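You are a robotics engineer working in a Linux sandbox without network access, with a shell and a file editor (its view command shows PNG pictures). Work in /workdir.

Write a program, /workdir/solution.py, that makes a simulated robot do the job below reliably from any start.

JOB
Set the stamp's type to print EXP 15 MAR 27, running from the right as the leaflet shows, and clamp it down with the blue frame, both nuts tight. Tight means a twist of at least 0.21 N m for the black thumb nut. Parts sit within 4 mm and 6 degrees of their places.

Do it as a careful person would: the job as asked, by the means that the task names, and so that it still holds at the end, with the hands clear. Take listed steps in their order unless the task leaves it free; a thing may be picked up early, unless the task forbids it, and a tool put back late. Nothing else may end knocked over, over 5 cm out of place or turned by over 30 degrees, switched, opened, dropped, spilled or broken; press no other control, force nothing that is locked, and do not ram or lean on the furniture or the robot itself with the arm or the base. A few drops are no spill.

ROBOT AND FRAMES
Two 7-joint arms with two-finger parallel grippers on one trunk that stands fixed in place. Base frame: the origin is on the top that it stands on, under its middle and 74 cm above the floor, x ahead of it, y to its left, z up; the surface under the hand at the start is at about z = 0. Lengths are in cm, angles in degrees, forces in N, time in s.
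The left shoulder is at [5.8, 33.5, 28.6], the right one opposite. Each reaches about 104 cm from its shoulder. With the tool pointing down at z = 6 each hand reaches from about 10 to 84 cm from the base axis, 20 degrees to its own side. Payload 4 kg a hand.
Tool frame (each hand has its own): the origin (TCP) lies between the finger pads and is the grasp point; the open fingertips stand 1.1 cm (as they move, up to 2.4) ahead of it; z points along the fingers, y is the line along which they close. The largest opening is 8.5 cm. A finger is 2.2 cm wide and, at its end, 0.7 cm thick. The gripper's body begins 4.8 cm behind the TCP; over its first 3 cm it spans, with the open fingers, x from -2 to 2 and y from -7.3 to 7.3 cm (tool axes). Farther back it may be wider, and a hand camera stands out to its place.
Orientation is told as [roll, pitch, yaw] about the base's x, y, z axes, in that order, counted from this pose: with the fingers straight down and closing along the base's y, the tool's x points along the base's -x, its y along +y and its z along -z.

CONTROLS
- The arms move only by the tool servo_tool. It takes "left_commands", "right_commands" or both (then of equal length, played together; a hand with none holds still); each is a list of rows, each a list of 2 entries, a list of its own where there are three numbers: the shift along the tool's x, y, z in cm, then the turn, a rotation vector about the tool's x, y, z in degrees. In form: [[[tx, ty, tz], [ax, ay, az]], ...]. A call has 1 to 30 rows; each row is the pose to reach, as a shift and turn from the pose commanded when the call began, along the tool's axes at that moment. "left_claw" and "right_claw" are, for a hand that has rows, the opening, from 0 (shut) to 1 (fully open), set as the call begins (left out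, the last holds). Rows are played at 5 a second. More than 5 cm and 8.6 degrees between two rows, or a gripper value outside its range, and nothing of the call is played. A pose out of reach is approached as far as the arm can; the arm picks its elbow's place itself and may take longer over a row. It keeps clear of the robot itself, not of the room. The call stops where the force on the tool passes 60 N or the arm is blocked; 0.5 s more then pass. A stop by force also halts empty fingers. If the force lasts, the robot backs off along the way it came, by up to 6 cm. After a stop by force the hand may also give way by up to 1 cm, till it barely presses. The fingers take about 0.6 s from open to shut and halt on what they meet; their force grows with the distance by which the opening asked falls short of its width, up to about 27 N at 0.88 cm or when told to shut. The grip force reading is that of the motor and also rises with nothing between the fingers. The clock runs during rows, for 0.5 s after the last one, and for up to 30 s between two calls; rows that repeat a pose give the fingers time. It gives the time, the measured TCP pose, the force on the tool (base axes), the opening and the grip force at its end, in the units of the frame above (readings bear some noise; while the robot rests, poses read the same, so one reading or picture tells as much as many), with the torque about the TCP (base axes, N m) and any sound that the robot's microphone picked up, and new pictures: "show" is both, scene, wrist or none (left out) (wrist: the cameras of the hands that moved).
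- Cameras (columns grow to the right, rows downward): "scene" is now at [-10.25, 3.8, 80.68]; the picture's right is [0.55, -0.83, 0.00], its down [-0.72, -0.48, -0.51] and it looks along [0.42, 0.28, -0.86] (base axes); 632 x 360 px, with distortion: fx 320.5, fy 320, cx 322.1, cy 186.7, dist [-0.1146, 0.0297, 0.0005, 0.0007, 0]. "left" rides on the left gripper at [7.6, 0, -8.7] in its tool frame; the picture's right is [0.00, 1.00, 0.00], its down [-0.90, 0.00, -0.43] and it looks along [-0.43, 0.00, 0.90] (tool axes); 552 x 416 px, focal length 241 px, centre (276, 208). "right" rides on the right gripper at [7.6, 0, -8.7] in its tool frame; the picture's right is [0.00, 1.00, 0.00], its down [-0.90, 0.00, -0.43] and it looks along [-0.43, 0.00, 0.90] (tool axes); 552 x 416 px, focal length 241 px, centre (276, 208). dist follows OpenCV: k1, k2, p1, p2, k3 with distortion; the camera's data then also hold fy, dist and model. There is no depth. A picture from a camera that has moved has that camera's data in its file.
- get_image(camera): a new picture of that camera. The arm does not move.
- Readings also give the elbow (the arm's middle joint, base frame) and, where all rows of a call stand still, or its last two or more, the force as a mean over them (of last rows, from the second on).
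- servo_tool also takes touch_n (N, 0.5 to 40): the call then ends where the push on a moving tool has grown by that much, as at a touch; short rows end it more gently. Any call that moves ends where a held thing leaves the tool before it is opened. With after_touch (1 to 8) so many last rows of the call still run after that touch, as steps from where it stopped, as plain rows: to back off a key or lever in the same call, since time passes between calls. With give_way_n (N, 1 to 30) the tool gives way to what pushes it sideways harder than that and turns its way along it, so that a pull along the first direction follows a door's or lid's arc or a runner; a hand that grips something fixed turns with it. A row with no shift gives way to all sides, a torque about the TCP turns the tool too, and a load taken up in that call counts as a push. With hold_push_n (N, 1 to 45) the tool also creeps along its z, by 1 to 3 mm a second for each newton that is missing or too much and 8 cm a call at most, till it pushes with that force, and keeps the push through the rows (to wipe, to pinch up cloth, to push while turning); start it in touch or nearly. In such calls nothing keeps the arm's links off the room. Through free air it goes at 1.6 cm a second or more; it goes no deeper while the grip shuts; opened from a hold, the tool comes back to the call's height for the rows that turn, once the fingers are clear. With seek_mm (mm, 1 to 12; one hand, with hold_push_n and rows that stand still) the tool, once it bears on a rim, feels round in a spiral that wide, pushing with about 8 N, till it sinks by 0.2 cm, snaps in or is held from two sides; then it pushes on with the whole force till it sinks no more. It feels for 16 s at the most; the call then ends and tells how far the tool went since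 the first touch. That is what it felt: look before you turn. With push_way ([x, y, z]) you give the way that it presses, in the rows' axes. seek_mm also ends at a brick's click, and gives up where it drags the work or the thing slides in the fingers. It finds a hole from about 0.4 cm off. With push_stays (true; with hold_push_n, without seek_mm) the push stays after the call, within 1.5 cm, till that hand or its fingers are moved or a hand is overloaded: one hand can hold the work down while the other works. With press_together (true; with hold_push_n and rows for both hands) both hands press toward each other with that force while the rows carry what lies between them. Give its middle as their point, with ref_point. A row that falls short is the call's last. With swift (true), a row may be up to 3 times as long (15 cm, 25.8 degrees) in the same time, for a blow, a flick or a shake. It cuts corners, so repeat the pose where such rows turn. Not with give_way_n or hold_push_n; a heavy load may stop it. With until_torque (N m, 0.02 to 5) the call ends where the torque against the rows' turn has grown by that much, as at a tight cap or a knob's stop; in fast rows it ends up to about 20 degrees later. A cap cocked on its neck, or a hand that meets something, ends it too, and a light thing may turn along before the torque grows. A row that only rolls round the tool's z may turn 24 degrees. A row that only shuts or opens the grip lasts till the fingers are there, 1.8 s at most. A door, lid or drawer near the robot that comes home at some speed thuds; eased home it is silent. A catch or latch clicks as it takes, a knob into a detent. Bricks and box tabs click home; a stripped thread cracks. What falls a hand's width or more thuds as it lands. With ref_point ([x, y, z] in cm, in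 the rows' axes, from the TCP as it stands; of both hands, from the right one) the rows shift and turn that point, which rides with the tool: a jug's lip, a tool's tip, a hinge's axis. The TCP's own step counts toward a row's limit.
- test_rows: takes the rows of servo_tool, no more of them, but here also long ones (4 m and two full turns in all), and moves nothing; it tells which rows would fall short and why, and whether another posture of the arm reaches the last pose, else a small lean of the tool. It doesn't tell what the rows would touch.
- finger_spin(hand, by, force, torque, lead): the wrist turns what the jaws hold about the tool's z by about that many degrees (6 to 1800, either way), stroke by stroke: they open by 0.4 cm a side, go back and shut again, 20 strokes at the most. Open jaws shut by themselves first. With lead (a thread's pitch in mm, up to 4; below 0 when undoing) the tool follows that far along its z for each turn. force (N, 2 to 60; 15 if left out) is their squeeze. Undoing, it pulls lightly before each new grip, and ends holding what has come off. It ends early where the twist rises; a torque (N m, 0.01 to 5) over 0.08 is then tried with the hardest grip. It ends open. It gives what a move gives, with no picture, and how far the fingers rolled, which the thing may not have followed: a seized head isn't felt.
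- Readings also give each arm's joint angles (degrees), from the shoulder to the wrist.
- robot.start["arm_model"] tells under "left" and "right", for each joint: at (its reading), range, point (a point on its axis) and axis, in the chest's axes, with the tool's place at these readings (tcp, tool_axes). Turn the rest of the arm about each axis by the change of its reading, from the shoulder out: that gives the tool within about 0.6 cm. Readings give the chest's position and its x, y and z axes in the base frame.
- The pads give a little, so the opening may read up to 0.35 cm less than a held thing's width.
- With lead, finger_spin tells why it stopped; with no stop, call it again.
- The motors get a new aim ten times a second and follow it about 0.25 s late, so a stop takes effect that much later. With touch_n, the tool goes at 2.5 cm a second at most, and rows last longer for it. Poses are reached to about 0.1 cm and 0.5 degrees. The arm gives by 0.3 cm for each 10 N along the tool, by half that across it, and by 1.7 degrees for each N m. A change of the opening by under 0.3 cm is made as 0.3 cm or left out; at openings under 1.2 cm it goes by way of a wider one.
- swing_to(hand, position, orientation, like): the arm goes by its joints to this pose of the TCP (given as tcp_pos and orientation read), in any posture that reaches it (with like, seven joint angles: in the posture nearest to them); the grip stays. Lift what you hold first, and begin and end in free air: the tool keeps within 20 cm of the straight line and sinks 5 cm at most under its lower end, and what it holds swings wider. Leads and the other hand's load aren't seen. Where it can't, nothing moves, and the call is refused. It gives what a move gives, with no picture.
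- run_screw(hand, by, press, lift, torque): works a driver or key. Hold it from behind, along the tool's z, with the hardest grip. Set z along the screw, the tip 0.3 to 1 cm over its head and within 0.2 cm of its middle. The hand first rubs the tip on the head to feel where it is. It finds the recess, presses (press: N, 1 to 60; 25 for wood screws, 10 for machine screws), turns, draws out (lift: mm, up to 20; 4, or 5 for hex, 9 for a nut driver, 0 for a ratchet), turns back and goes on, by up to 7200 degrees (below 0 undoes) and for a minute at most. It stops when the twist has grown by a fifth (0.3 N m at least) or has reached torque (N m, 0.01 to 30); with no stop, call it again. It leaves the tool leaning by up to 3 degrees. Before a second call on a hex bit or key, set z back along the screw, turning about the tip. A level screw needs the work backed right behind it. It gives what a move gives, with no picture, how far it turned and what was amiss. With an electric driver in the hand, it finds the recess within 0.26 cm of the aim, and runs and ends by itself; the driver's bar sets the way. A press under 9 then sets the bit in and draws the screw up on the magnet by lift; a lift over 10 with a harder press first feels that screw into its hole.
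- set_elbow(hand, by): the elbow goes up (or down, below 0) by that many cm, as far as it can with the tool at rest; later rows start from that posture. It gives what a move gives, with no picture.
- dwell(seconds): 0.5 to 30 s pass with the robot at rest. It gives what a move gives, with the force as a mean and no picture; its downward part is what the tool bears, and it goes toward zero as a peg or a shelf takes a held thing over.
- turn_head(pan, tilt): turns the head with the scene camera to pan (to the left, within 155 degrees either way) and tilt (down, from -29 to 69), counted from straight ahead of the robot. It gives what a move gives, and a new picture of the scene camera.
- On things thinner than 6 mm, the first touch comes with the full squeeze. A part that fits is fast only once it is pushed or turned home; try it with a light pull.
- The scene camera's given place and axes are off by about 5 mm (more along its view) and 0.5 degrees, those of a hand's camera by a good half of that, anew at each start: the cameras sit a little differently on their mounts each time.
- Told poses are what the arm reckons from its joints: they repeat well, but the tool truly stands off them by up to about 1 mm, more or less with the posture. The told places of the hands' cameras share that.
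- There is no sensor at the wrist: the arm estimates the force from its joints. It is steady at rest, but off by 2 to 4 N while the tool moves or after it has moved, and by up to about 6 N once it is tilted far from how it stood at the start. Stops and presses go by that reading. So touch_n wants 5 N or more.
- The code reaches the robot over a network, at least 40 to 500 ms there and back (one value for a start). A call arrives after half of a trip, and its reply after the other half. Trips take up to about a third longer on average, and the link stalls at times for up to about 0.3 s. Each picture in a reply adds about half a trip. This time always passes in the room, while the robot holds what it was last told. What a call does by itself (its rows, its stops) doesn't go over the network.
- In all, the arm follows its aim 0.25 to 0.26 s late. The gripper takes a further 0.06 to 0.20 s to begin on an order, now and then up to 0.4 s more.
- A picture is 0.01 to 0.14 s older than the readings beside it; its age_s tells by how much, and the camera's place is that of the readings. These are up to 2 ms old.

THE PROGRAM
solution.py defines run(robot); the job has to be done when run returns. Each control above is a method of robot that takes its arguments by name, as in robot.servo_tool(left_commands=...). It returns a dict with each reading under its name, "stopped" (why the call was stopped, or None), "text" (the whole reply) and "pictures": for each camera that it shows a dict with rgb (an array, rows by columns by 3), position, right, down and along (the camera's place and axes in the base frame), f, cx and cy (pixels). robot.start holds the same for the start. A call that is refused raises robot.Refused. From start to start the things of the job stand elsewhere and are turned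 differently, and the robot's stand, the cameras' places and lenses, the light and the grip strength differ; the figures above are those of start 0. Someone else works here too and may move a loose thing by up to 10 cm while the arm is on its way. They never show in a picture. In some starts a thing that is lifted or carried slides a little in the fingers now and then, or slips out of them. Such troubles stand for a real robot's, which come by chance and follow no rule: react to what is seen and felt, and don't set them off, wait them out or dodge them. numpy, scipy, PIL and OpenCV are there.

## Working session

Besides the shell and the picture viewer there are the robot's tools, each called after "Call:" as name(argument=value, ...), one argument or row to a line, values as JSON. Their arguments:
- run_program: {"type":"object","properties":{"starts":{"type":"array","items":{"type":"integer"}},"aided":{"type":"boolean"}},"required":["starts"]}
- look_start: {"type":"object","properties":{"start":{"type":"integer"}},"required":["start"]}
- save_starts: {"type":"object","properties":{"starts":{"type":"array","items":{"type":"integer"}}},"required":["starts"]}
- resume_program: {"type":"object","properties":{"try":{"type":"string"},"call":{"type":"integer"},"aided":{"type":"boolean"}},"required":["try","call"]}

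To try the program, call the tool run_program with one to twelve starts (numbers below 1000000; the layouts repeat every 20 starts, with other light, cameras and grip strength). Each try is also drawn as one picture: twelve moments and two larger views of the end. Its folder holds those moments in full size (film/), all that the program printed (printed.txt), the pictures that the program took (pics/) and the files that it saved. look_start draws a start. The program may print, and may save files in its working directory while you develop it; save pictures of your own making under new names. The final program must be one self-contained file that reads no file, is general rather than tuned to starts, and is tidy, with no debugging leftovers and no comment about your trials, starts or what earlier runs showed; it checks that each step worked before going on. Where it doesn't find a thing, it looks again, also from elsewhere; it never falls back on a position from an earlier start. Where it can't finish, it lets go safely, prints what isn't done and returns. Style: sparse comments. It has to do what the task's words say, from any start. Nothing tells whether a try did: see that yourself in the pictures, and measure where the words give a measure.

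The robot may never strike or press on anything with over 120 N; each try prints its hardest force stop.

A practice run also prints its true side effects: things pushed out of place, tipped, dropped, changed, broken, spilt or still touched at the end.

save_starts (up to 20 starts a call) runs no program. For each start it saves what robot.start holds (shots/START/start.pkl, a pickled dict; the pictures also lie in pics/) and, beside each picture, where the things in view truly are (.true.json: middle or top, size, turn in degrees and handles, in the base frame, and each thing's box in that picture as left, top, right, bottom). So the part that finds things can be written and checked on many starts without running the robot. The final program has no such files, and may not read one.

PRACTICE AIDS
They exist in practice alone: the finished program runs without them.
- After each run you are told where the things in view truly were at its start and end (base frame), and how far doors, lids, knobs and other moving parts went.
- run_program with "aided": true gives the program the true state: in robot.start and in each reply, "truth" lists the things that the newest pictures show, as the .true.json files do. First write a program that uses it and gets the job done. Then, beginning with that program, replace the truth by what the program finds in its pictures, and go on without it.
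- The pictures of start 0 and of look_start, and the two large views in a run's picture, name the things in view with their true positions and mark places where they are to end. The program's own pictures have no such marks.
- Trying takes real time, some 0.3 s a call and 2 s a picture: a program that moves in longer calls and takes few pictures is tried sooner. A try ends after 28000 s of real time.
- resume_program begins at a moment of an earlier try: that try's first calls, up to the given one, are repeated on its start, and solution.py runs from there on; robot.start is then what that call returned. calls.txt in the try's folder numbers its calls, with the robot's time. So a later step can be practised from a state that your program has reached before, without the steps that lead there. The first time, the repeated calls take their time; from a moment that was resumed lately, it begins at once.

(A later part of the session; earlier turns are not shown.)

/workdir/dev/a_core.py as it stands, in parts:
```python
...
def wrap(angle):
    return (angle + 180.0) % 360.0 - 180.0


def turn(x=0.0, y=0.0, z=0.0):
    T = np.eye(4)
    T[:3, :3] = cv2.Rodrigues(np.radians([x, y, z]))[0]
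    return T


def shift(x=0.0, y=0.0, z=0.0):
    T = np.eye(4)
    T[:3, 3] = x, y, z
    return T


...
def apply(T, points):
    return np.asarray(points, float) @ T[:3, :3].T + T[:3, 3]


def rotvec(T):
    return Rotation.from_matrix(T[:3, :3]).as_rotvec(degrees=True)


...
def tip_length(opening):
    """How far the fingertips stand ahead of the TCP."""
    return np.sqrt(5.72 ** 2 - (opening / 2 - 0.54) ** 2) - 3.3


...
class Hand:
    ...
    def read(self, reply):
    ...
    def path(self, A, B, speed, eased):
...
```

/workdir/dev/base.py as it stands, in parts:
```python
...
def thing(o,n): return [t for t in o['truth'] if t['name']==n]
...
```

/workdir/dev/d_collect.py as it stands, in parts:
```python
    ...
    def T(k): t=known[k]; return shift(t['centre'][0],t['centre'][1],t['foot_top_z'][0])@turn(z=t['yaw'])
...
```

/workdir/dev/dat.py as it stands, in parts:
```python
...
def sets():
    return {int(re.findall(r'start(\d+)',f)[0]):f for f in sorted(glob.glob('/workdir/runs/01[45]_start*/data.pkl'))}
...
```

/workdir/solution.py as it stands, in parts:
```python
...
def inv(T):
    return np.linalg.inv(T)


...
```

View /tmp/m.png

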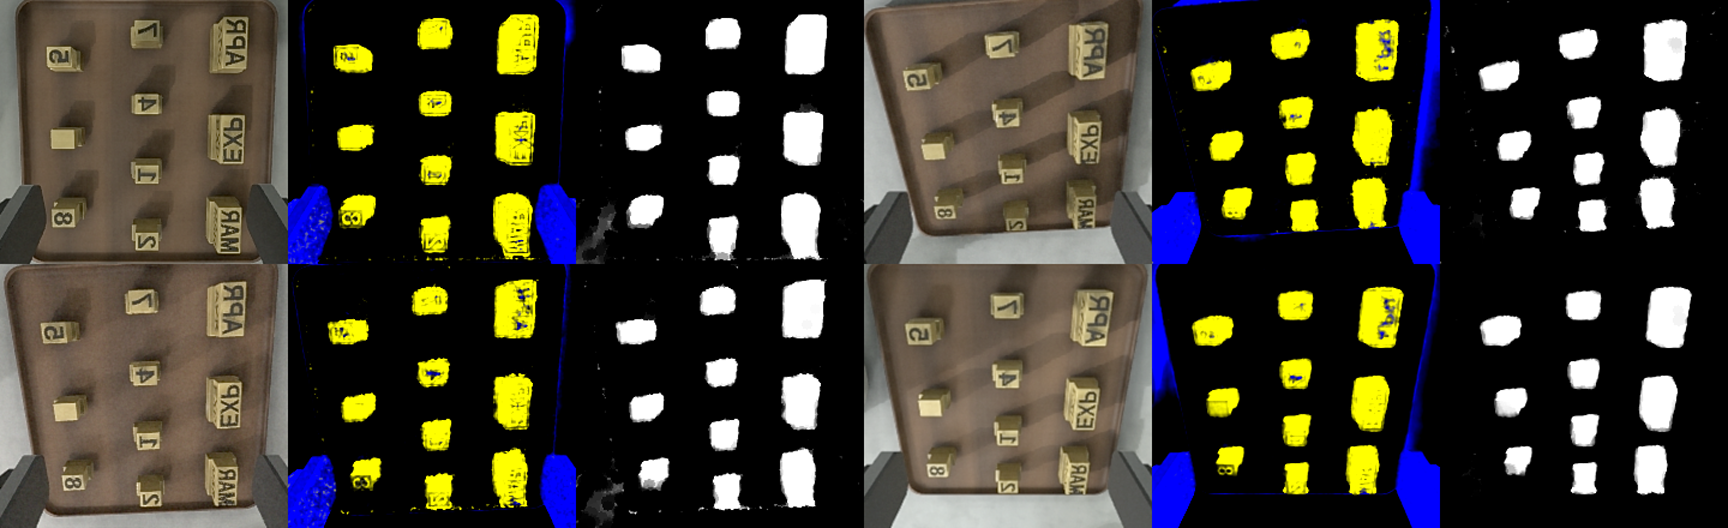

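View /tmp/m2.png

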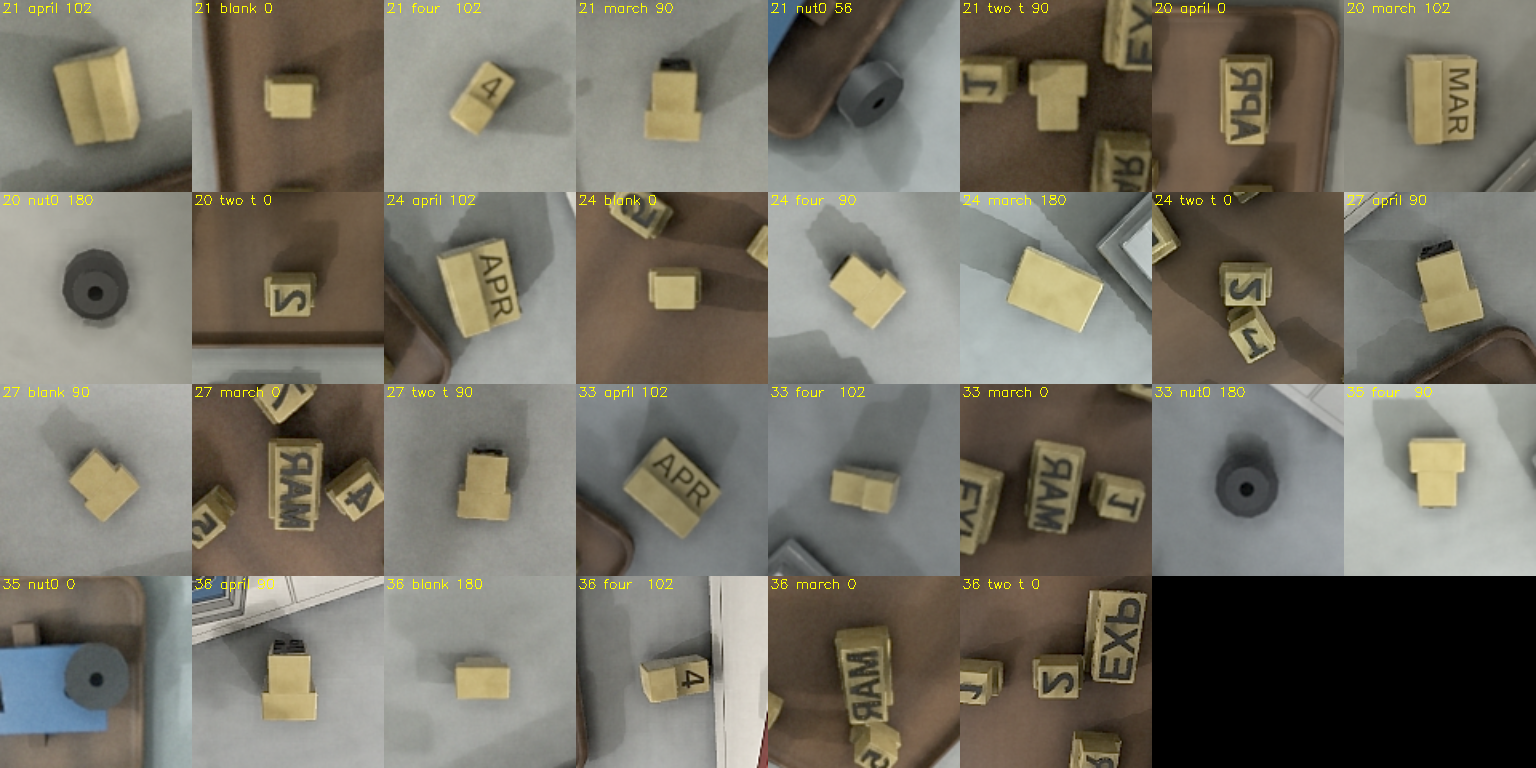

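```bash
cd /workdir/dev; cat > b_see.py <<'E'


# ---------------------------------------------------------------- parts

def box(x0, x1, y0, y1, z0, z1):
    return np.array([(x, y, z) for x in (x0, x1) for y in (y0, y1) for z in (z0, z1)], float)


def disc(radius, z0, z1, x=0.0, sides=20):
    angles = np.linspace(0, 2 * np.pi, sides, endpoint=False)
    return np.array([(x + radius * np.cos(a), radius * np.sin(a), z) for a in angles for z in (z0, z1)])


def ring(points):
    points = np.array(points, float)
    return list(zip(points, np.roll(points, -1, axis=0)))


def rectangle(x, y, z):
    return ring([(-x, -y, z), (x, -y, z), (x, y, z), (-x, y, z)])


def circle(radius, z, x=0.0, sides=20):
    return ring(disc(radius, z, z, x, sides)[::2])


def pieces(edges, length):
    """The edges cut into stretches of about that length, with small gaps between them."""
    stretches = []
    for a, b in np.array(edges, float):
        count = max(1, round(np.linalg.norm(b - a) / length))
        stretches += [[a + (b - a) * (k + s) / count for s in (0.12, 0.88)] for k in range(count)]
    return np.array(stretches)


class Shape:
    """Convex solids of one material, the edges that show on them, and the ways they can rest on a flat."""

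    def __init__(self, solids, edges=(), material=None, rests=()):
        self.solids, self.edges, self.material = solids, edges, material
        self.rests = [np.eye(4), *rests]
        self.planes = [np.unique(ConvexHull(solid).equations.round(5), axis=0) for solid in solids]
        self.corners = np.vstack(solids)
        self.size = np.ptp(self.corners, axis=0)
        self.middle = self.corners.min(axis=0) + self.size / 2
        self.radius = np.linalg.norm(self.corners - self.middle, axis=1).max()

    def standing(self, attitude, spot):
        """The pose with that attitude whose middle is over the spot and whose lowest corner is at its height."""
        middle = apply(attitude, self.middle)
        return shift(spot[0] - middle[0], spot[1] - middle[1], spot[2] - apply(attitude, self.corners)[:, 2].min()) @ attitude


class Part:
    def __init__(self, shape, pose, name=None):
        self.shape, self.pose, self.name = shape, pose, name

    def at(self, pose):
        return Part(self.shape, pose, self.name)

    @property
    def centre(self):
        return apply(self.pose, self.shape.middle)

    @property
    def solids(self):
        return [apply(self.pose, solid) for solid in self.shape.solids]

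    def distance(self, points):
        """How far the points are outside the part, at least; negative inside."""
        local = (points - self.pose[:3, 3]) @ self.pose[:3, :3]
        return np.min([(local @ planes[:, :3].T + planes[:, 3]).max(axis=-1) for planes in self.shape.planes], axis=0)

    def hides(self, points, eye):
        points, eye = apply(inv(self.pose), points), apply(inv(self.pose), eye)
        hidden = np.zeros(len(points), bool)
        for planes in self.shape.planes:
            start, end = points @ planes[:, :3].T + planes[:, 3] + 0.02, planes[:, :3] @ eye + planes[:, 3] + 0.02
            crossing = start / np.where(np.abs(start - end) < 1e-9, 1e-9, start - end)
            enters = np.where(start > end, crossing, 0).max(axis=1)
            leaves = np.where(start > end, 1, crossing).min(axis=1)
            hidden |= np.maximum(enters, 0) < np.minimum(leaves, 1)
        return hidden


def type_shape(width, height):
    x = width / 2
    profile = [(-1.1, 0), (1.1, 0), (1.1, 1.2), (0.8, 1.2), (0.8, height), (-0.8, height), (-0.8, 1.2), (-1.1, 1.2)]
    edges = [edge for side in (-x, x) for edge in ring([(side, y, z) for y, z in profile])]
    edges += [((-x, y, z), (x, y, z)) for y, z in profile]
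    rests = [turn(y=90), turn(x=90 + np.degrees(np.arctan2(0.3, height - 1.2))), turn(x=180)]
    return Shape([box(-x, x, -1.1, 1.1, 0, 1.2), box(-x, x, -0.8, 0.8, 0, height)], pieces(edges, 0.7), 'brass', rests)


def holder_shape():
    solids = [box(-12.2, 12.2, -3, 3, 0, 1.4), box(-11.8, -6.7, -2.3, 2.3, 0, 2.6), box(6.7, 11.8, -2.3, 2.3, 0, 2.6),
              box(-11.8, 11.8, -2.3, -1.15, 0, 2.6), box(-11.8, 11.8, 1.15, 2.3, 0, 2.6),
              disc(0.28, 2.6, STUD_TOP, -STUD, 8), disc(0.28, 2.6, STUD_TOP, STUD, 8)]
    edges = rectangle(12.2, 3, 1.4) + rectangle(11.8, 2.3, 2.6) + rectangle(6.7, 1.15, 2.6) + rectangle(6.7, 1.15, 1.4)
    edges += [((-6, -3, 0), (6, -3, 0)), ((-6, -2.3, 1.4), (6, -2.3, 1.4))]
    edges += [edge for x in (-6, 6) for edge in (((x, -3, 0), (x, -3, 1.4)), ((x, -2.3, 1.4), (x, -3, 1.4)))]
    return Shape(solids, pieces(edges, 1.0))


def frame_shape():
    solids = [box(-11.6, -6.8, -2, 2, 0, 0.5), box(6.8, 11.6, -2, 2, 0, 0.5),
              box(-11.6, 11.6, -2, -0.9, 0, 0.5), box(-11.6, 11.6, 0.9, 2, 0, 0.5)]
    edges = [edge for z in (0, 0.5) for edge in rectangle(11.6, 2, z) + rectangle(6.8, 0.9, z)]
    return Shape(solids, pieces(edges + circle(0.38, 0.5, -STUD, 6) + circle(0.38, 0.5, STUD, 6), 1.0), 'blue')


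def nut_shape():
    edges = [edge for z in (0, 1.4) for edge in circle(1.4, z) + circle(0.32, z, sides=6)]
    return Shape([disc(1.4, 0, 1.4)], pieces(edges, 1.0), 'black', [turn(y=90)])


def tray_shape(x, y, height):
    solids = [box(-x, x, -y, y, 0, 0.6)]
    solids += [rim * [s, s, 1] for rim in (box(x - 0.6, x, -y, y, 0, height), box(-x, x, y - 0.6, y, 0, height)) for s in (1, -1)]
    edges = [np.multiply(edge, [s, s, 1]) for s in (1, -1)
             for edge in (((x, 2 - y, height), (x, y - 2, height)), ((2 - x, y, height), (x - 2, y, height)))]
    return Shape(solids, pieces(edges, 2.0), 'brown')


def pads_shape():
    """The outline that the pads of the open fingers show to the hand camera."""
    outline = np.array([(0.98, 5.03, -2.4), (0.98, 5.02, 0.95), (0.98, 4.21, 0.95), (-0.96, 4.21, 0.95), (-0.96, 4.21, -2.6)])
    edges = np.stack([outline[:-1], outline[1:]], axis=1)
    return Shape([box(-0.9, 0.9, 4.3, 4.9, -2, 0.9)], pieces(np.r_[edges, edges * [1, -1, 1]], 0.55))


def gripper_solids(opening):
    """Convex pieces of the gripper in the tool frame: pads first, then links and palm."""
    y, z = opening / 2, tip_length(opening)
    halves = [box(-1.1, 1.1, y, y + 0.75, z - 3.75, z),
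              box(-0.7, 0.7, y + 0.7, y + 1.4, z - 3.75, z - 0.6),
              box(-1.4, 1.4, y, y + 2.0, z - 5.2, z - 3.6),
              np.r_[box(-2, 2, y - 0.1, y + 1.8, z - 5.6, z - 5.2), box(-2, 2, 0.6, 2.2, -8.6, -8)],
              np.r_[box(-1.4, 1.4, y + 1.2, y + 3.3, z - 5.6, z - 4.2), box(-1.4, 1.4, 3, 6.9, -8.6, -7.4)]]
    return [solid * [1, side, 1] for solid in halves for side in (1, -1)] + [box(-3, 3, -3.7, 3.7, -8.6, -6.0)]


STUD, STUD_TOP = 10.0, 4.8
HOLDER, FRAME, NUT, PADS = holder_shape(), frame_shape(), nut_shape(), pads_shape()
WORD, DIGIT, BLANK = type_shape(3.3, 2.6), type_shape(1.3, 2.6), type_shape(1.3, 2.3)
TYPE_TRAY, CLAMP_TRAY = tray_shape(10, 9.5, 1.2), tray_shape(13.5, 7.5, 1.8)
STRIP = Shape([box(-6, 6, -3, -2.3, 0, 1.4)], material='red')
SHAPES = {'brass': [WORD, DIGIT, BLANK], 'blue': [FRAME], 'black': [NUT]}


# ---------------------------------------------------------------- pictures

def ramp(value, low, high):
    return np.clip((value - low) / (high - low), 0, 1)


def round_kernel(size):
    return cv2.getStructuringElement(cv2.MORPH_ELLIPSE, (size, size))


class View:
    """A picture with its camera, and how much each pixel looks like each material."""

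    def __init__(self, picture, camera, tool=None, opening=None):
        self.rgb = picture['rgb'].astype(np.float32)
        self.size = np.array(self.rgb.shape[1::-1])
        self.focus = np.array([picture['f'], picture.get('fy', picture['f'])])
        self.middle = np.array([picture['cx'], picture['cy']]) - 0.5
        self.dist = np.array(picture.get('dist', [0.0] * 5))
        self.camera, self.eye = camera, camera[:3, 3]
        self.clear = np.ones(self.rgb.shape[:2], np.float32)
        if tool is not None:
            gripper = [self.project(apply(tool, solid)) for solid in gripper_solids(opening)]
            self.clear = cv2.erode(self.clear - (painted(gripper, self.size, fine=1) > 0), np.ones((5, 5)))
        soft = cv2.GaussianBlur(self.rgb, (0, 0), 0.7) + 3
        red, green, blue = np.moveaxis(np.log(soft / self.table_colour(soft)), 2, 0)
        warm, yellow = red - green, green - blue
        brass = np.minimum(ramp(yellow - 1.25 * warm, 0.05, 0.19), ramp(yellow, 0.08, 0.3))
        bluish = ramp(-warm - 0.5 * yellow, 0.1, 0.4)
        dark = ramp(-np.maximum(red, blue), 0.45, 0.85)
        self.layers = {'brass': brass, 'blue': bluish, 'red': ramp(warm - yellow, 0.15, 0.55),
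                       'brown': np.minimum(ramp(warm, 0.08, 0.2), ramp(yellow, 0.06, 0.16)),
                       'black': dark * (1 - ramp(warm, 0.05, 0.2)) * (1 - brass) * (1 - bluish)}

    def table_colour(self, soft):
        pixels = soft[::4, ::4][self.clear[::4, ::4] > 0]
        for limit in (0.2, 0.1):
            tint = np.log(pixels / pixels[:, 1:2])
            middle = np.median(tint, axis=0) if limit < 0.2 else 0
            pixels = pixels[np.abs(tint - middle).max(axis=1) < limit]
        return np.median(pixels[pixels[:, 1] >= np.median(pixels[:, 1])], axis=0)

    def depth(self, points):
        return (np.asarray(points) - self.eye) @ self.camera[:3, 2]

    def project(self, points):
        local = (np.asarray(points) - self.eye) @ self.camera[:3, :3]
        flat = local[..., :2] / np.maximum(local[..., 2:], 0.5)
        if self.dist.any():
            k1, k2, p1, p2, k3 = self.dist
            x, y = flat[..., 0], flat[..., 1]
            r2 = x * x + y * y
            gain = 1 + r2 * (k1 + r2 * (k2 + r2 * k3))
            flat = np.stack([x * gain + 2 * p1 * x * y + p2 * (r2 + 2 * x * x),
                             y * gain + 2 * p2 * x * y + p1 * (r2 + 2 * y * y)], axis=-1)
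        return flat * self.focus + self.middle

    def meet(self, pixels, height):
        """Where the pixels' rays meet the level plane at that height."""
        flat = ((np.asarray(pixels, float) - self.middle) / self.focus).reshape(-1, 1, 2)
        flat = cv2.undistortPoints(flat, np.eye(3), self.dist)[:, 0]
        rays = np.c_[flat, np.ones(len(flat))] @ self.camera[:3, :3].T
        points = self.eye + rays * (height - self.eye[2]) / np.minimum(rays[:, 2:], -0.01)
        return points.reshape(np.shape(pixels)[:-1] + (3,))

    def sample(self, layer, points):
        """The layer's values where the points (a grid of them) show."""
        pixels = np.clip(self.project(points), -9, 9999).astype(np.float32)
        return cv2.remap(layer, pixels[..., 0], pixels[..., 1], cv2.INTER_LINEAR)

    def shows(self, points):
        """Which points are in the picture and not behind the gripper."""
        return (self.depth(points) > 3) & (self.sample(self.clear, points[None])[0] > 0.99)

    def edges_near(self, a, b, reach):
        """For stretches from pixel a to pixel b: a point on the nearest real edge, its normal and its strength."""
        length = np.linalg.norm(b - a, axis=1)
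        normal = (b - a)[:, ::-1] * [-1, 1] / np.maximum(length, 1e-6)[:, None]
        offsets = np.arange(-reach - 3, reach + 3.1, 0.25)
        along = a[:, None] + (b - a)[:, None] * np.linspace(0.05, 0.95, 8)[:, None]
        grid = (along[:, :, None] + normal[:, None, None] * offsets[:, None]).reshape(-1, len(offsets), 2)
        profile = cv2.remap(self.rgb, *np.moveaxis(grid.astype(np.float32), 2, 0), cv2.INTER_CUBIC,
                            borderMode=cv2.BORDER_REPLICATE).reshape(len(a), 8, -1, 3).mean(axis=1)
        slope = gaussian_filter1d(4 * np.linalg.norm(gaussian_filter1d(profile, 2, axis=1, order=1), axis=2), 2, axis=1)
        peaks = (slope[:, 1:-1] >= slope[:, :-2]) & (slope[:, 1:-1] > slope[:, 2:]) & (np.abs(offsets[1:-1]) <= reach)
        merit = peaks * np.sqrt(slope[:, 1:-1]) * np.exp(-(offsets[1:-1] / reach) ** 2)
        best = merit.argmax(axis=1) + 1
        before, peak, after = (slope[np.arange(len(a)), best + k] for k in (-1, 0, 1))
        offset = offsets[best] + 0.125 * np.clip((before - after) / np.minimum(before - 2 * peak + after, -1e-9), -2, 2)
        strength = (merit.max(axis=1) > 0) * ramp(peak, 1.5, 9.5) * np.sqrt(np.minimum(1, length / 8))
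        return (a + b) / 2 + normal * offset[:, None], normal, strength


def painted(outlines, size, fine=4):
    """The share of each pixel that the hulls of these sets of pixels cover."""
    canvas = np.zeros((size[1] * fine, size[0] * fine), np.uint8)
    for pixels in outlines:
        corners = np.round(np.clip((pixels + 0.5) * fine - 0.5, -2e4, 2e4) * 8).astype(np.int32)
        cv2.fillConvexPoly(canvas, cv2.convexHull(corners), 255, shift=3)
    return cv2.resize(canvas, tuple(size), interpolation=cv2.INTER_AREA) / np.float32(255)


class Patch:
    """A small map of the blob of one material that a view shows at a point."""

    def __init__(self, view, material, point, radius, others):
        self.view, self.size = view, 48 if radius < 6 else 96
        ball = np.clip(view.project(point + radius * np.r_[np.eye(3), -np.eye(3)]), 0, view.size)
        self.step = max(np.ptp(ball, axis=0).max() / self.size, 0.1)
        self.corner = (ball.min(axis=0) + ball.max(axis=0) - self.step * (self.size - 1)) / 2
        self.pixels = (self.corner + self.step * np.indices((self.size, self.size)).T).astype(np.float32)
        layer = cv2.GaussianBlur(view.layers[material], (0, 0), 0.4 * self.step)
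        self.found, self.weight = (cv2.remap(a, self.pixels, None, cv2.INTER_LINEAR) for a in (layer, view.clear))
        level = view.meet(self.pixels, point[2]).reshape(-1, 3)
        for other in others:
            if np.linalg.norm(other.centre - point) < other.shape.radius + 2 * radius:
                alike = other.shape.material == material
                mask = self.cover(other) > 0 if alike else other.hides(level, view.eye).reshape(self.size, -1)
                self.weight *= 1 - cv2.dilate(mask.astype(np.float32), round_kernel(3))
        if radius < 6:
            self.found = cv2.morphologyEx(self.found * self.weight, cv2.MORPH_CLOSE, round_kernel(5))
            self.keep_nearest_blob((view.project(point) - self.corner) / self.step)

    def keep_nearest_blob(self, pixel):
        solid = cv2.morphologyEx((self.found * self.weight > 0.5).astype(np.uint8), cv2.MORPH_OPEN, round_kernel(3))
        count, labels, stats, middles = cv2.connectedComponentsWithStats(solid)
        if count > 1:
            nearest = 1 + np.argmin(np.linalg.norm(middles[1:] - pixel, axis=1) - np.sqrt(stats[1:, 4]))
            self.found *= cv2.dilate((labels == nearest).astype(np.uint8), round_kernel(5))

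    def cover(self, part):
        return painted([(self.view.project(solid) - self.corner) / self.step for solid in part.solids], [self.size] * 2)

    def centroid(self):
        mass = self.found * self.weight + 1e-6
        return (self.pixels * mass[..., None]).sum(axis=(0, 1)) / mass.sum()


# ---------------------------------------------------------------- fitting

LEVEL = (1, 1, 0.01, 0.01, 0.01, 10)
LOOSE = (1, 1, 1, 20, 20, 20)


def nudged(part, step, pivot=None):
    pivot = part.centre if pivot is None else pivot
    return part.at(shift(*(pivot + step[:3])) @ turn(*step[3:]) @ shift(*-pivot) @ part.pose)


def improve(errors, step, spread, probe, scale):
    """One robust Gauss-Newton round on a pose step whose expected size is `spread`."""
    now = errors(step)
    slopes = np.zeros((len(now), 6))
    for k in np.flatnonzero(np.array(spread) > 0.02):
        change = np.eye(6)[k] * probe[k // 3]
        slopes[:, k] = (errors(step + change) - errors(step - change)) / (2 * change[k])
    weighted = slopes.T / (1 + (now / scale) ** 2)
    prior = np.diag(1 / np.square(spread))
    return step - np.linalg.solve(weighted @ slopes + prior, weighted @ now + prior @ step)


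def fit_edges(views, part, spread, reaches=(3, 2, 1.5), others=(), pivot=None):
    """Moves the part till its edges lie on those in the views; also tells the share that do."""
    step, found = np.zeros(6), []

    def errors(step):
        middles = apply(nudged(part, step, pivot).pose, part.shape.edges.mean(axis=1))
        return np.concatenate([((view.project(middles[shown]) - point) * normal).sum(axis=1) * strength
                               for view, shown, point, normal, strength in found]) / 0.5

    for reach in reaches:
        current, found = nudged(part, step, pivot), []
        ends = apply(current.pose, part.shape.edges).reshape(-1, 3)
        for view in views:
            shown = view.shows(ends)
            for blocker in [current, *others]:
                if np.linalg.norm(blocker.centre - current.centre) < blocker.shape.radius + part.shape.radius + 3:
                    shown &= ~blocker.hides(ends, view.eye)
            shown = shown.reshape(-1, 2).all(axis=1)
            if shown.any():
                pixels = view.project(ends.reshape(-1, 2, 3)[shown])
                found.append((view, shown, *view.edges_near(pixels[:, 0], pixels[:, 1], reach)))
        if not found:
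            return part, 0.0
        for _ in range(3):
            step = improve(errors, step, spread, (0.01, 0.1), reach / 2)
    strength = np.concatenate([item[4] for item in found])
    near = np.abs(errors(step)) * 0.5 < 0.8 * strength
    return nudged(part, step, pivot), float(np.sum(strength * near) / (len(strength) + 3))


def overlap(patches, part):
    """How well the part's outline and the patches' blobs agree, from 0 to 1."""
    covers = [patch.cover(part) for patch in patches]
    both = sum((np.minimum(cover, patch.found) * patch.weight).sum() for cover, patch in zip(covers, patches))
    either = sum((np.maximum(cover, patch.found) * patch.weight).sum() for cover, patch in zip(covers, patches))
    return both / (either + 2)


def fit_outline(patches, part, spread, rounds=5):
    def errors(step):
        moved = nudged(part, step)
        return np.concatenate([cv2.GaussianBlur((patch.cover(moved) - patch.found) * patch.weight, (0, 0), 1.0).ravel()
                               for patch in patches]) / 0.25

    step = np.zeros(6)
    for _ in range(rounds):
        step = improve(errors, step, spread, (0.15, 10 / part.shape.radius), 4.0)
    return nudged(part, step)


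def floor_at(point, things):
    """The height of what bears at this spot."""
    column = np.array([(point[0], point[1], z) for z in np.arange(0, 3.2, 0.1)])
    inside = np.any([thing.distance(column) < 0.01 for thing in things], axis=0)
    return column[inside, 2].max(initial=0)


def crossing(patches, guess):
    """The point that the patches' blobs show, near the guess in height."""
    heights = guess[2] + np.arange(-1.5, 3, 0.1)
    points = np.array([[patch.view.meet(pixel, z) for z in heights] for patch in patches for pixel in [patch.centroid()]])
    return points.mean(axis=0)[np.argmin(points.var(axis=0).sum(axis=1) + 0.001 * (heights - guess[2]) ** 2)]
E
cat > lib.py <<'E'
import numpy as np, itertools, os
for f in ('a_core','b_see','b2_read'):
    if os.path.exists('/workdir/dev/%s.py'%f): exec(open('/workdir/dev/%s.py'%f).read())
from dat import *
import dat
np.set_printoptions(precision=3,suppress=True,linewidth=170)
def V(p): return View(p,p['C'],p.get('pose'),p.get('opening'))
def TT(t): return shift(t['centre'][0],t['centre'][1],t['foot_top_z'][0])@turn(z=t['yaw'])
def overlay(v,items,sc=3,half=None,gam=.7):
    im=(255*(cv2.resize(v.rgb,None,fx=sc,fy=sc,interpolation=cv2.INTER_CUBIC).clip(0,255)/255)**gam).astype(np.uint8)
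    for part in items:
        if not len(part.shape.edges): continue
        e=apply(part.pose,part.shape.edges); ok=~part.hides(e.mean(1),v.eye)
        for a,b in np.clip((v.project(e[ok])+.5)*sc-.5,-9999,9999): cv2.line(im,tuple(((a*.75+b*.25)*16).astype(int)),tuple(((a*.25+b*.75)*16).astype(int)),(0,255,0),1,cv2.LINE_AA,4)
    if half:
        c=(v.project(items[0].centre)*sc).astype(int); h=half*sc
        im=np.pad(im,((h,h),(h,h),(0,0)))[max(c[1],0):max(c[1],0)+2*h,max(c[0],0):max(c[0],0)+2*h].copy()
    return im
def padcal(p,M):
    v=View(p,M); best=(0,None)
    for d in sorted(itertools.product((0,-.35,.35),repeat=3),key=lambda d:np.abs(d).sum()):
        G,q=fit_edges([v],Part(PADS,shift(*d)),(.3,)*6,(10,6,4,3,2,1.5),pivot=M[:3,3])
        if q>.6: G,q=fit_edges([v],Part(PADS,shift(*G.pose[:3,3])),(.3,)*6,(4,3,2,1.5,1.5),pivot=M[:3,3])
        if q>best[0]: best=(q,G.pose)
        if q>.78: break
    return inv(best[1])@M
def load(s):
    D=dat.load(s)
    for n in('left','right'):
        p=[p for p in D if p['cam']==n][0]; M=padcal(p,p['M'])
        for p in D:
            if p['cam']==n: p['C']=p['pose']@M
    return D
def shape_of(k):
    k=k.split()[0]
    return WORD if k in('expiry','march','april') else BLANK if k=='blank' else NUT if k.startswith('nut') else DIGIT
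E
cat > t5.py <<'E'
from lib import *
import time,pickle
acc={};err=[]
for s in sets():
    D=load(s)
    for p in D:
        if not(p['tag']=='tray' or p['tag'].startswith('hover')): continue
        v=V(p); T=p['truth']
        for k,t in T.items():
            if not k.endswith(' type') or t['tilt']>1: continue
            P=Part(shape_of(k),TT(t))
            if not v.shows(apply(P.pose,P.shape.corners)).all(): continue
            d=P.centre-v.eye; ang=np.degrees(np.arccos(-d[2]/np.linalg.norm(d)))
            if ang>42: continue
            pa=[Patch(v,'brass',P.centre,3.5,[])]
            A=fit_outline(pa,nudged(P,np.array([.2,-.2,0,0,0,8])),LEVEL); B,q=fit_edges([v],A,LEVEL,(2.5,2,1.5))
            err.append([*(A.centre-P.centre)[:2],rotvec(A.pose@inv(P.pose))[2],*(B.centre-P.centre)[:2],rotvec(B.pose@inv(P.pose))[2],overlap(pa,A),q,ang,np.linalg.norm(d)])
            if q>.5 and abs(err[-1][5])<4:
                w=P.shape.size[0]; xs=np.arange(-w/2,w/2+.01,.05); ys=np.arange(.8,-.81,-.05)
                g=np.array([[(x,y,2.8) for x in xs] for y in ys])
                im=v.sample(v.rgb,apply(B.pose,g)); acc.setdefault(k,[]).append((im,ang,np.linalg.norm(d)))
err=np.array(err); print(len(err)); print(np.percentile(np.abs(err),[1,10,50,90,99,100],axis=0))
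pickle.dump(acc,open('/tmp/acc.pkl','wb'))
ims=[]
for k,L in acc.items():
    ims.append(cv2.resize(np.mean([i/i.mean() for i,a,d in L if d<19],0)*120,None,fx=5,fy=5)); print(k,len(L))
grid(ims,'/tmp/m.png',4)
E
time python t5.py
```

```text
214
[[ 0.002  0.001  0.056  0.001  0.002  0.003  0.525  0.288  3.888 14.496]
 [ 0.012  0.009  0.485  0.006  0.006  0.083  0.727  0.438  7.905 15.479]
 [ 0.06   0.063  2.526  0.05   0.033  0.579  0.858  0.577 21.655 20.785]
 [ 0.139  0.135  7.189  0.1    0.079  2.657  0.898  0.698 37.738 23.476]
 [ 0.27   0.24  12.477  0.228  0.191 12.56   0.921  0.768 40.71  26.469]
 [ 0.335  0.351 19.169  0.33   0.33  16.628  0.923  0.799 41.465 26.769]]
expiry type 21
blank type 20
march type 18
four type 23
one type 23
april type 13
seven type 14
two type 15
five type 10
eight type 10
real	0m6.658s
user	0m6.132s
sys	0m0.349s
```

View /tmp/m.png

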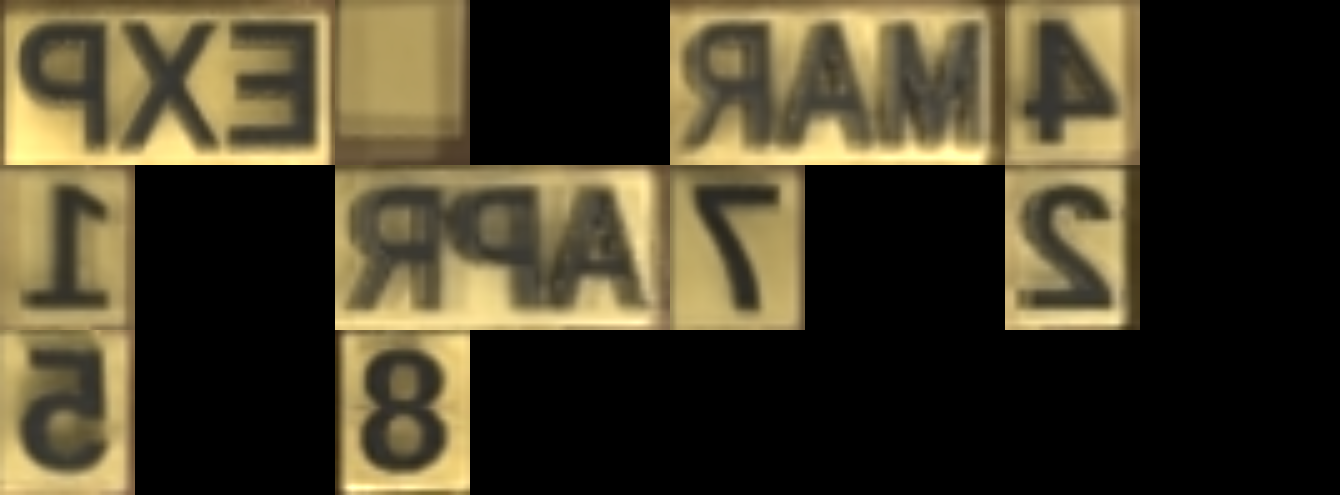

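```bash
cd /workdir/dev; cat > t6.py <<'E'
import pickle,numpy as np,cv2
acc=pickle.load(open('/tmp/acc.pkl','rb'))
out={}
for k,L in acc.items():
    if 'blank' in k: continue
    L=sorted(L,key=lambda t:t[1]+1.5*t[2])[:8]
    ims=[i[...,:2].mean(2) for i,a,d in L]; ims=[i/np.percentile(i[3:-3,3:-3],85) for i in ims]
    m=np.mean(ims,0)
    # centre the ink
    ink=np.clip((.8-m)/.4,0,1); ink[:2]=0; ink[-2:]=0; ink[:,:2]=0; ink[:,-2:]=0
    ys,xs=np.nonzero(ink>.5); cx,cy=(xs.min()+xs.max())/2,(ys.min()+ys.max())/2
    print(k,m.shape,cx-(m.shape[1]-1)/2,cy-(m.shape[0]-1)/2,(xs.max()-xs.min()+1)*.05,(ys.max()-ys.min()+1)*.05)
    W=30 if m.shape[1]>40 else 9; H=13
    gx,gy=np.meshgrid(cx+(np.arange(W)-(W-1)/2)*2,cy+(np.arange(H)-(H-1)/2)*2)
    t=cv2.remap(cv2.GaussianBlur(m.astype(np.float32),(0,0),.5),gx.astype(np.float32),gy.astype(np.float32),cv2.INTER_LINEAR)
    lo=np.percentile(t,8); thr=lo+.42*(1-lo)
    out[k.split()[0]]=[''.join('#' if v<thr else '.' for v in r[::-1]) for r in t]
for ks in(('expiry','march','april'),('one','two','four','five','seven','eight')):
    for r in range(13): print(' '.join(out[k][r] for k in ks))
E
python t6.py
```

```text
expiry type (33, 67) 0.0 0.0 2.95 1.25
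march type (33, 67) 0.5 0.0 3.1 1.25
four type (33, 27) 0.0 0.0 0.9500000000000001 1.25
one type (33, 27) -0.5 0.0 0.8 1.25
april type (33, 67) -0.5 0.0 2.9000000000000004 1.25
seven type (33, 27) 0.0 -0.5 0.8500000000000001 1.3
two type (33, 27) -1.0 0.0 0.8500000000000001 1.25
five type (33, 27) -1.0 -1.0 0.8500000000000001 1.25
eight type (33, 27) -1.0 -1.0 0.8500000000000001 1.25
.#######..............#####... .......................####... .....................#####....
#########..##....##..########. ###....###.....###....#######. ....##.....#######..########..
########...###..###..########. ###....###.....###....######## ...####....##################.
###.........##.###...####.#### ####...###....####....###...## ...####....###..########..###.
###.........######...###...### ##########....#####...###...## ...####....###..########...##.
######.......####....####.#### ##########...######...###.#### ..######...###..#############.
########.....####....########. .#########...#######.########. ..######...########.#########.
########.....####....#######.. .#########...#######.########. ..#######.########...#######..
###.........######...####..... .##########.#################. .###############.....#######..
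###.........##..##...##....... .##############..########.###. .############........##...##..
###........##...###..##....... .##.##########....######...##. .##....######........##...###.
#########..##....##..##....... #....##..#####.....#####....## .#.....######........##....##.
#########.##.....##..##....... .............................# .#......#..##........#.....##.
...###... ...###... .....##.. .######.. .#######. ...###...
..####... .#######. ....####. .#######. .######## .#######.
.#####... .###.###. ...#####. #######.. ..####### .##..###.
...###... .##...### ...#####. ###...... ......##. ###...##.
...###... ......##. ..######. ######... .....###. ###...##.
...###... .....###. .#######. #######.. .....##.. .######..
...###... ....###.. .#######. ########. ....##... .######..
...###... ...###... ########. ##....##. ....##... .##..###.
...###... ..###.... ######### ......### ...###... ###...###
...###... .###..... ######### ###...##. ...##.... ###...###
...###... .###..... .....###. ###..###. ...##.... ###...##.
######### ######### .....###. .######.. ...##.... .#######.
.######.. .#.#####. ......... ..####... ...##.... ...###...
```

```bash
cd /workdir/dev; cat > b2_read.py <<'E'


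# ---------------------------------------------------------------- telling the parts

def glyphs(names, drawing):
    """Bitmaps of 0.1 cm a cell, mirrored as they stand on the type."""
    rows = [line.split() for line in drawing.strip().splitlines()]
    cells = [np.float32([[cell == '.' for cell in row[k][::-1]] for row in rows]) for k in range(len(names))]
    return {name: cv2.GaussianBlur(np.pad(bitmap, 1, constant_values=1), (0, 0), 0.6) for name, bitmap in zip(names, cells)}


GLYPHS = {WORD: glyphs(['EXP', 'MAR', 'APR'], """
    #########.###....###.#######.. ###....###.....##.....######.. ....###....#######...######...
    #########..###..###..########. ###....###....####....#######. ...#####...########..#######..
    ###........###..###..###..#### ####..####....####....##...### ...#####...##...###..##...###.
    ###.........######...###...### ####..####....####....##...### ...##.##...##....##..##...###.
    ###..........####....###...### ####..####...######...##...### ..###.###..##...###..##...###.
    ########.....####....###..#### ##.####.##...##..##...#######. ..##...##..########..#######..
    ########.....####....########. ##.####.##...##..##...######.. ..##...##..#######...######...
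    ###..........####....#######.. ##.####.##..########..##.###.. .#########.##........##.###...
    ###.........######...###...... ##..##..##..########..##..###. .#########.##........##..###..
    ###........###..###..###...... ##..##..##..##....##..##..###. .##.....##.##........##..###..
    ###........###..###..###...... ##......##.###....###.##...### ###.....#####........##...###.
    #########.###....###.###...... ##......##.##......##.##...### ##.......####........##...###.
    #########.###....###.###...... ##......##.##......##.##....## ##.......####........##....###
    """), DIGIT: glyphs(['1', '2', '4', '5', '7', '8'], """
    ...###... ..#####.. ....####. .#######. ######### ..#####..
    .#####... .#######. ....####. .#######. ######### .#######.
    ######... .##...### ...#####. .##...... ......### .##...##.
    ...###... .##...### ...#####. .##...... ......##. ###...###
    ...###... ......##. ..##.###. .#####... .....###. .##...##.
    ...###... .....###. .###.###. ########. .....##.. ..#####..
    ...###... ....###.. .##..###. ###..###. ....###.. ..#####..
    ...###... ...###... ##...###. ......### ....##... .##...##.
    ...###... ..###.... ######### ......### ...###... ###...###
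    ...###... .###..... ######### ##....### ...###... ###...###
    ...###... .##...... .....###. ###..###. ...##.... ###...###
    ######### ######### .....###. .#######. ..###.... .#######.
    ######### ######### .....###. ..####... ..###.... ..#####..
    """)}


def top_face(view, part, height, margin):
    """The top of a piece of type as a square-on picture; None where it doesn't show."""
    x, y = part.shape.size[0] / 2 + margin, 0.8 + margin
    grid = np.stack(np.broadcast_arrays(np.arange(-x, x + 0.01, 0.1), np.arange(y, -y - 0.01, -0.1)[:, None], height), axis=2)
    sight = view.eye - part.centre
    if sight @ part.pose[:3, 2] < 0.6 * np.linalg.norm(sight) or not view.shows(apply(part.pose, [[0, 0, height]]))[0]:
        return None
    return view.sample(view.rgb, apply(part.pose, grid))[..., :2].mean(axis=2)


def read(views, part):
    """The piece named and turned as its top reads, and how sure that is (None where the top doesn't show)."""
    if part.shape is BLANK:
        faces = [face for view in views if (face := top_face(view, part, 2.3, -0.3)) is not None]
        plain = [1 - 4 * face.std() / face.mean() for face in faces]
        return Part(BLANK, part.pose, 'blank'), np.mean(plain) if faces else None
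    faces = [face for view in views if (face := top_face(view, part, 2.72, 0.2)) is not None]
    if not faces:
        return part, None
    readings = []
    for name, bitmap in GLYPHS[part.shape].items():
        for half_turns in (0, 1):
            match = [cv2.matchTemplate(face, np.rot90(bitmap, 2 * half_turns).copy(), cv2.TM_CCOEFF_NORMED).max()
                     * ramp(face[5:-5, 4:-4].std() / face.mean(), 0.04, 0.12) for face in faces]
            readings.append((np.mean(match), name, half_turns))
    sure, name, half_turns = max(readings)
    return Part(part.shape, part.pose @ turn(z=180 * half_turns), name), sure


def settle(views, patches, part, spread, others):
    """Fits the part from a rough pose; gives it with a merit that is near 1 for a true find."""
    part = fit_outline(patches, part, spread)
    twists = (0, -9, 9) if part.shape.material == 'brass' else (0,)
    fits = [fit_edges(views, nudged(part, np.array([0, 0, 0, 0, 0, twist])), spread, others=others) for twist in twists]
    part, support = max(fits, key=lambda fit: fit[1])
    merit = overlap(patches, part) + 0.3 * support
    if part.shape.material == 'brass':
        part, sure = read(views, part)
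        if sure is not None:
            merit += 0.4 * min(sure - 0.55, 0.05 if part.shape is BLANK else 0.3)
    return part, merit


def recognise(views, shapes, point, others, upright=False):
    """The part that best explains the blob at the point, and its merit."""
    radius = max(shape.radius for shape in shapes) + 1.2
    patches = [Patch(view, shapes[0].material, point, radius, others) for view in views if view.shows(point[None])[0]]
    if not patches:
        return None, 0.0
    point = crossing(patches, point)
    floors = {round(floor_at(point + [dx, dy, 0], others), 1) for dx, dy in [(0, 0), (0.8, 0), (-0.8, 0), (0, 0.8), (0, -0.8)]}
    guesses = []
    for shape in shapes:
        for rest in shape.rests[:1] if upright else shape.rests:
            for floor in floors:
                flat = Part(shape, shape.standing(rest, (0, 0, floor))).centre[2]
                spot = np.mean([patch.view.meet(patch.centroid(), flat) for patch in patches], axis=0)
                turned = [Part(shape, shape.standing(turn(z=yaw) @ rest, (*spot[:2], floor))) for yaw in range(0, 360, 15)]
                turned.sort(key=lambda part: -overlap(patches, part))
                unlike = [part for part in turned if abs(part.pose[:3, 1] @ turned[0].pose[:3, 1]) < 0.8
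                          or part.pose[:3, 2] @ turned[0].pose[:3, 2] < 0.5]
                guesses += turned[:1] + unlike[:1]
    guesses.sort(key=lambda part: -overlap(patches, part))
    fits = [settle(views, patches, part, LEVEL, others) for part in guesses[:8]]
    fits.sort(key=lambda fit: -fit[1])
    if len(patches) > 1 and not upright:
        leaning = [settle(views, patches, nudged(part, np.r_[point - part.centre, 0, 0, 0]), LOOSE, others) for part, _ in fits[:4]]
        fits += [(part, merit - 0.05) for part, merit in leaning]
    return max(fits, key=lambda fit: fit[1])
E
cat > t7.py <<'E'
from lib import *
import time,pickle
N={'expiry':'EXP','march':'MAR','april':'APR','one':'1','two':'2','four':'4','five':'5','seven':'7','eight':'8','blank':'blank'}
err=[];bad=[]
def things(T): return [Part(TYPE_TRAY,TT(T['type tray'])),Part(CLAMP_TRAY,TT(T['clamp tray'])@turn(z=90)),Part(HOLDER,TT(T['type holder']))]
for s in sets():
    D=load(s)
    for p in D:
        if not(p['tag']=='tray' or p['tag'].startswith('hover')): continue
        v=V(p); T=p['truth']
        for k,t in T.items():
            if not k.endswith(' type') or t['tilt']>1: continue
            P=Part(shape_of(k),TT(t))
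            if not v.shows(apply(P.pose,P.shape.corners)).all(): continue
            d=P.centre-v.eye; ang=np.degrees(np.arccos(-d[2]/np.linalg.norm(d)))
            if ang>42: continue
            t0=time.time(); B,m=recognise([v],SHAPES['brass'],P.centre+[.3,.3,0],things(T),True)
            e=rotvec(B.pose@inv(P.pose))[2]
            if k.startswith('blank'): e=wrap(2*e)/2
            err.append([*(B.centre-P.centre)[:2],e,m,read([v],B)[1] or 0,time.time()-t0])
            if B.name!=N[k.split()[0]] or abs(e)>6: print(s,p['tag'],k,B.name,np.round(err[-1],2),round(ang)); bad.append(overlay(v,[B],4,30))
err=np.array(err); print(len(err)); print(np.percentile(np.abs(err),[0,1,10,50,90,99,100],axis=0))
if bad: grid(bad[:18],'/tmp/m.png',6)
E
time python t7.py
```

```text
21 hover four type one type APR [-0.03 -0.95 -0.63  0.72  0.21  0.22] 41
21 hover two type eight type 4 [ 0.    0.07 -5.52  0.87  0.66  0.2 ] 30
21 hover march type expiry type EXP [ -0.14  -0.17 -19.31   0.55   0.34   0.18] 4
21 hover march type one type APR [  2.13  -0.25 -98.51   0.52   0.16   0.22] 25
20 hover april type seven type 7 [ 0.07  0.05 12.14  0.85  0.69  0.17] 31
20 hover two type eight type 5 [ 0.27  0.22 22.47  0.71  0.47  0.19] 30
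24 hover four type one type APR [-0.08 -0.99 -3.69  0.74  0.17  0.19] 40
27 tray eight type 8 [-0.07  0.12 -6.24  0.93  0.79  0.2 ] 31
27 hover two type eight type 8 [ 0.14  0.17 11.53  0.84  0.68  0.18] 29
33 hover four type one type APR [ 0.2  -0.94  1.48  0.69  0.18  0.18] 40
35 tray eight type 8 [ 0.08  0.06 -7.97  0.9   0.78  0.18] 37
35 hover four type one type APR [ 0.11 -0.98  2.36  0.71  0.17  0.19] 40
36 hover four type one type APR [ 0.08 -0.98  2.05  0.72  0.2   0.19] 41
36 hover two type eight type 8 [ 0.12  0.18 14.13  0.77  0.53  0.19] 30
36 hover blank type one type EXP [  1.32   0.37 101.52   0.53   0.17   0.21] 28
36 hover blank type two type EXP [   1.41    1.46 -171.28    0.57    0.24    0.21] 37
214
[[  0.001   0.001   0.001   0.521   0.165   0.147]
 [  0.001   0.002   0.004   0.551   0.172   0.157]
 [  0.007   0.006   0.121   0.974   0.72    0.168]
 [  0.049   0.031   0.584   1.113   0.851   0.183]
 [  0.101   0.084   2.335   1.186   0.928   0.21 ]
 [  1.185   0.982  88.627   1.215   0.944   0.225]
 [  2.127   1.458 171.284   1.232   0.947   0.231]]
real	0m44.260s
user	0m43.486s
sys	0m0.938s
```

View /tmp/m.png

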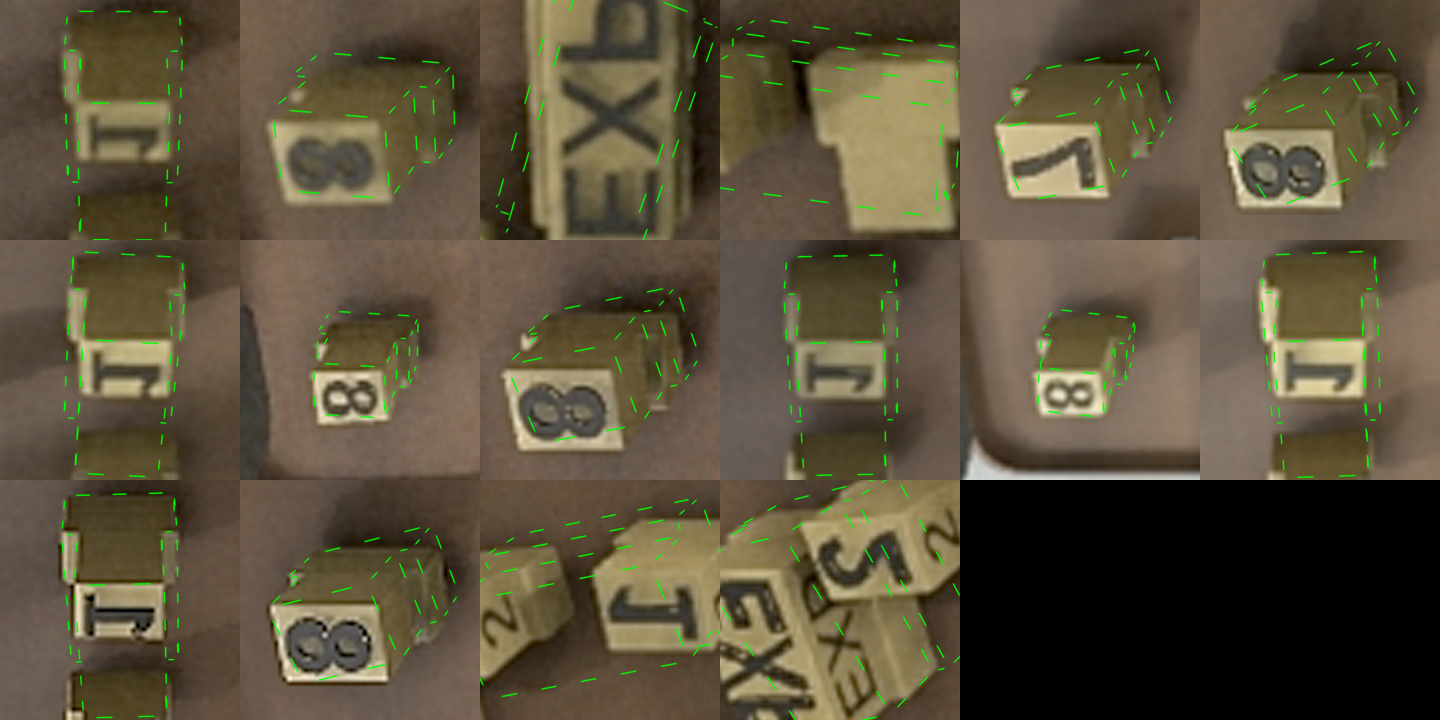

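```bash
cd /workdir/dev; cat > t8.py <<'E'
from lib import *
ims=[]
for s,tag,k in((20,'hover two type','eight type'),(20,'hover april type','seven type'),(36,'hover two type','eight type'),(21,'hover two type','eight type')):
    D=load(s); p=[p for p in D if p['tag']==tag][0]; v=V(p); P=Part(shape_of(k),TT(p['truth'][k]))
    c=v.project(P.centre).astype(int); sl=np.s_[c[1]-35:c[1]+35,c[0]-35:c[0]+35]
    pa=Patch(v,'brass',P.centre,3.6,[])
    ims+=[cv2.resize(a,(280,280),interpolation=cv2.INTER_NEAREST) for a in(v.rgb[sl],255*np.dstack([v.layers[m] for m in('brass','brown','black')])[sl],255*np.dstack([pa.found,pa.cover(P),pa.found]))]
    soft=v.rgb+3; g=v.table_colour(soft)
    for pt in([.5,.7,2.6],[0,0,2.8],[.65,0,1.5],[-.65,0,1.5],[3,0,0]):
        r,gg,b=np.log(v.sample(soft,apply(P.pose,[[pt]]))[0,0]/g); print('%.2f w%.2f y%.2f'%(gg,r-gg,gg-b),end=' | ')
    print()
grid(ims,'/tmp/m.png',6)
E
python t8.py
```

```text
0.09 w0.11 y0.25 | -0.29 w0.08 y0.07 | -0.83 w0.08 y0.12 | -0.92 w0.20 y0.56 | -0.76 w0.21 y0.15 | 
0.09 w0.11 y0.22 | -0.93 w0.11 y0.22 | -0.80 w0.13 y0.23 | -1.02 w0.19 y0.54 | -1.10 w0.17 y0.14 | 
0.05 w0.10 y0.26 | -0.82 w0.02 y0.07 | -1.04 w0.04 y0.03 | -1.02 w0.18 y0.54 | -0.92 w0.21 y0.13 | 
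-0.24 w0.13 y0.34 | -1.05 w0.05 y0.06 | -1.07 w0.06 y0.08 | -1.02 w0.18 y0.62 | -0.87 w0.20 y0.21 | 
```

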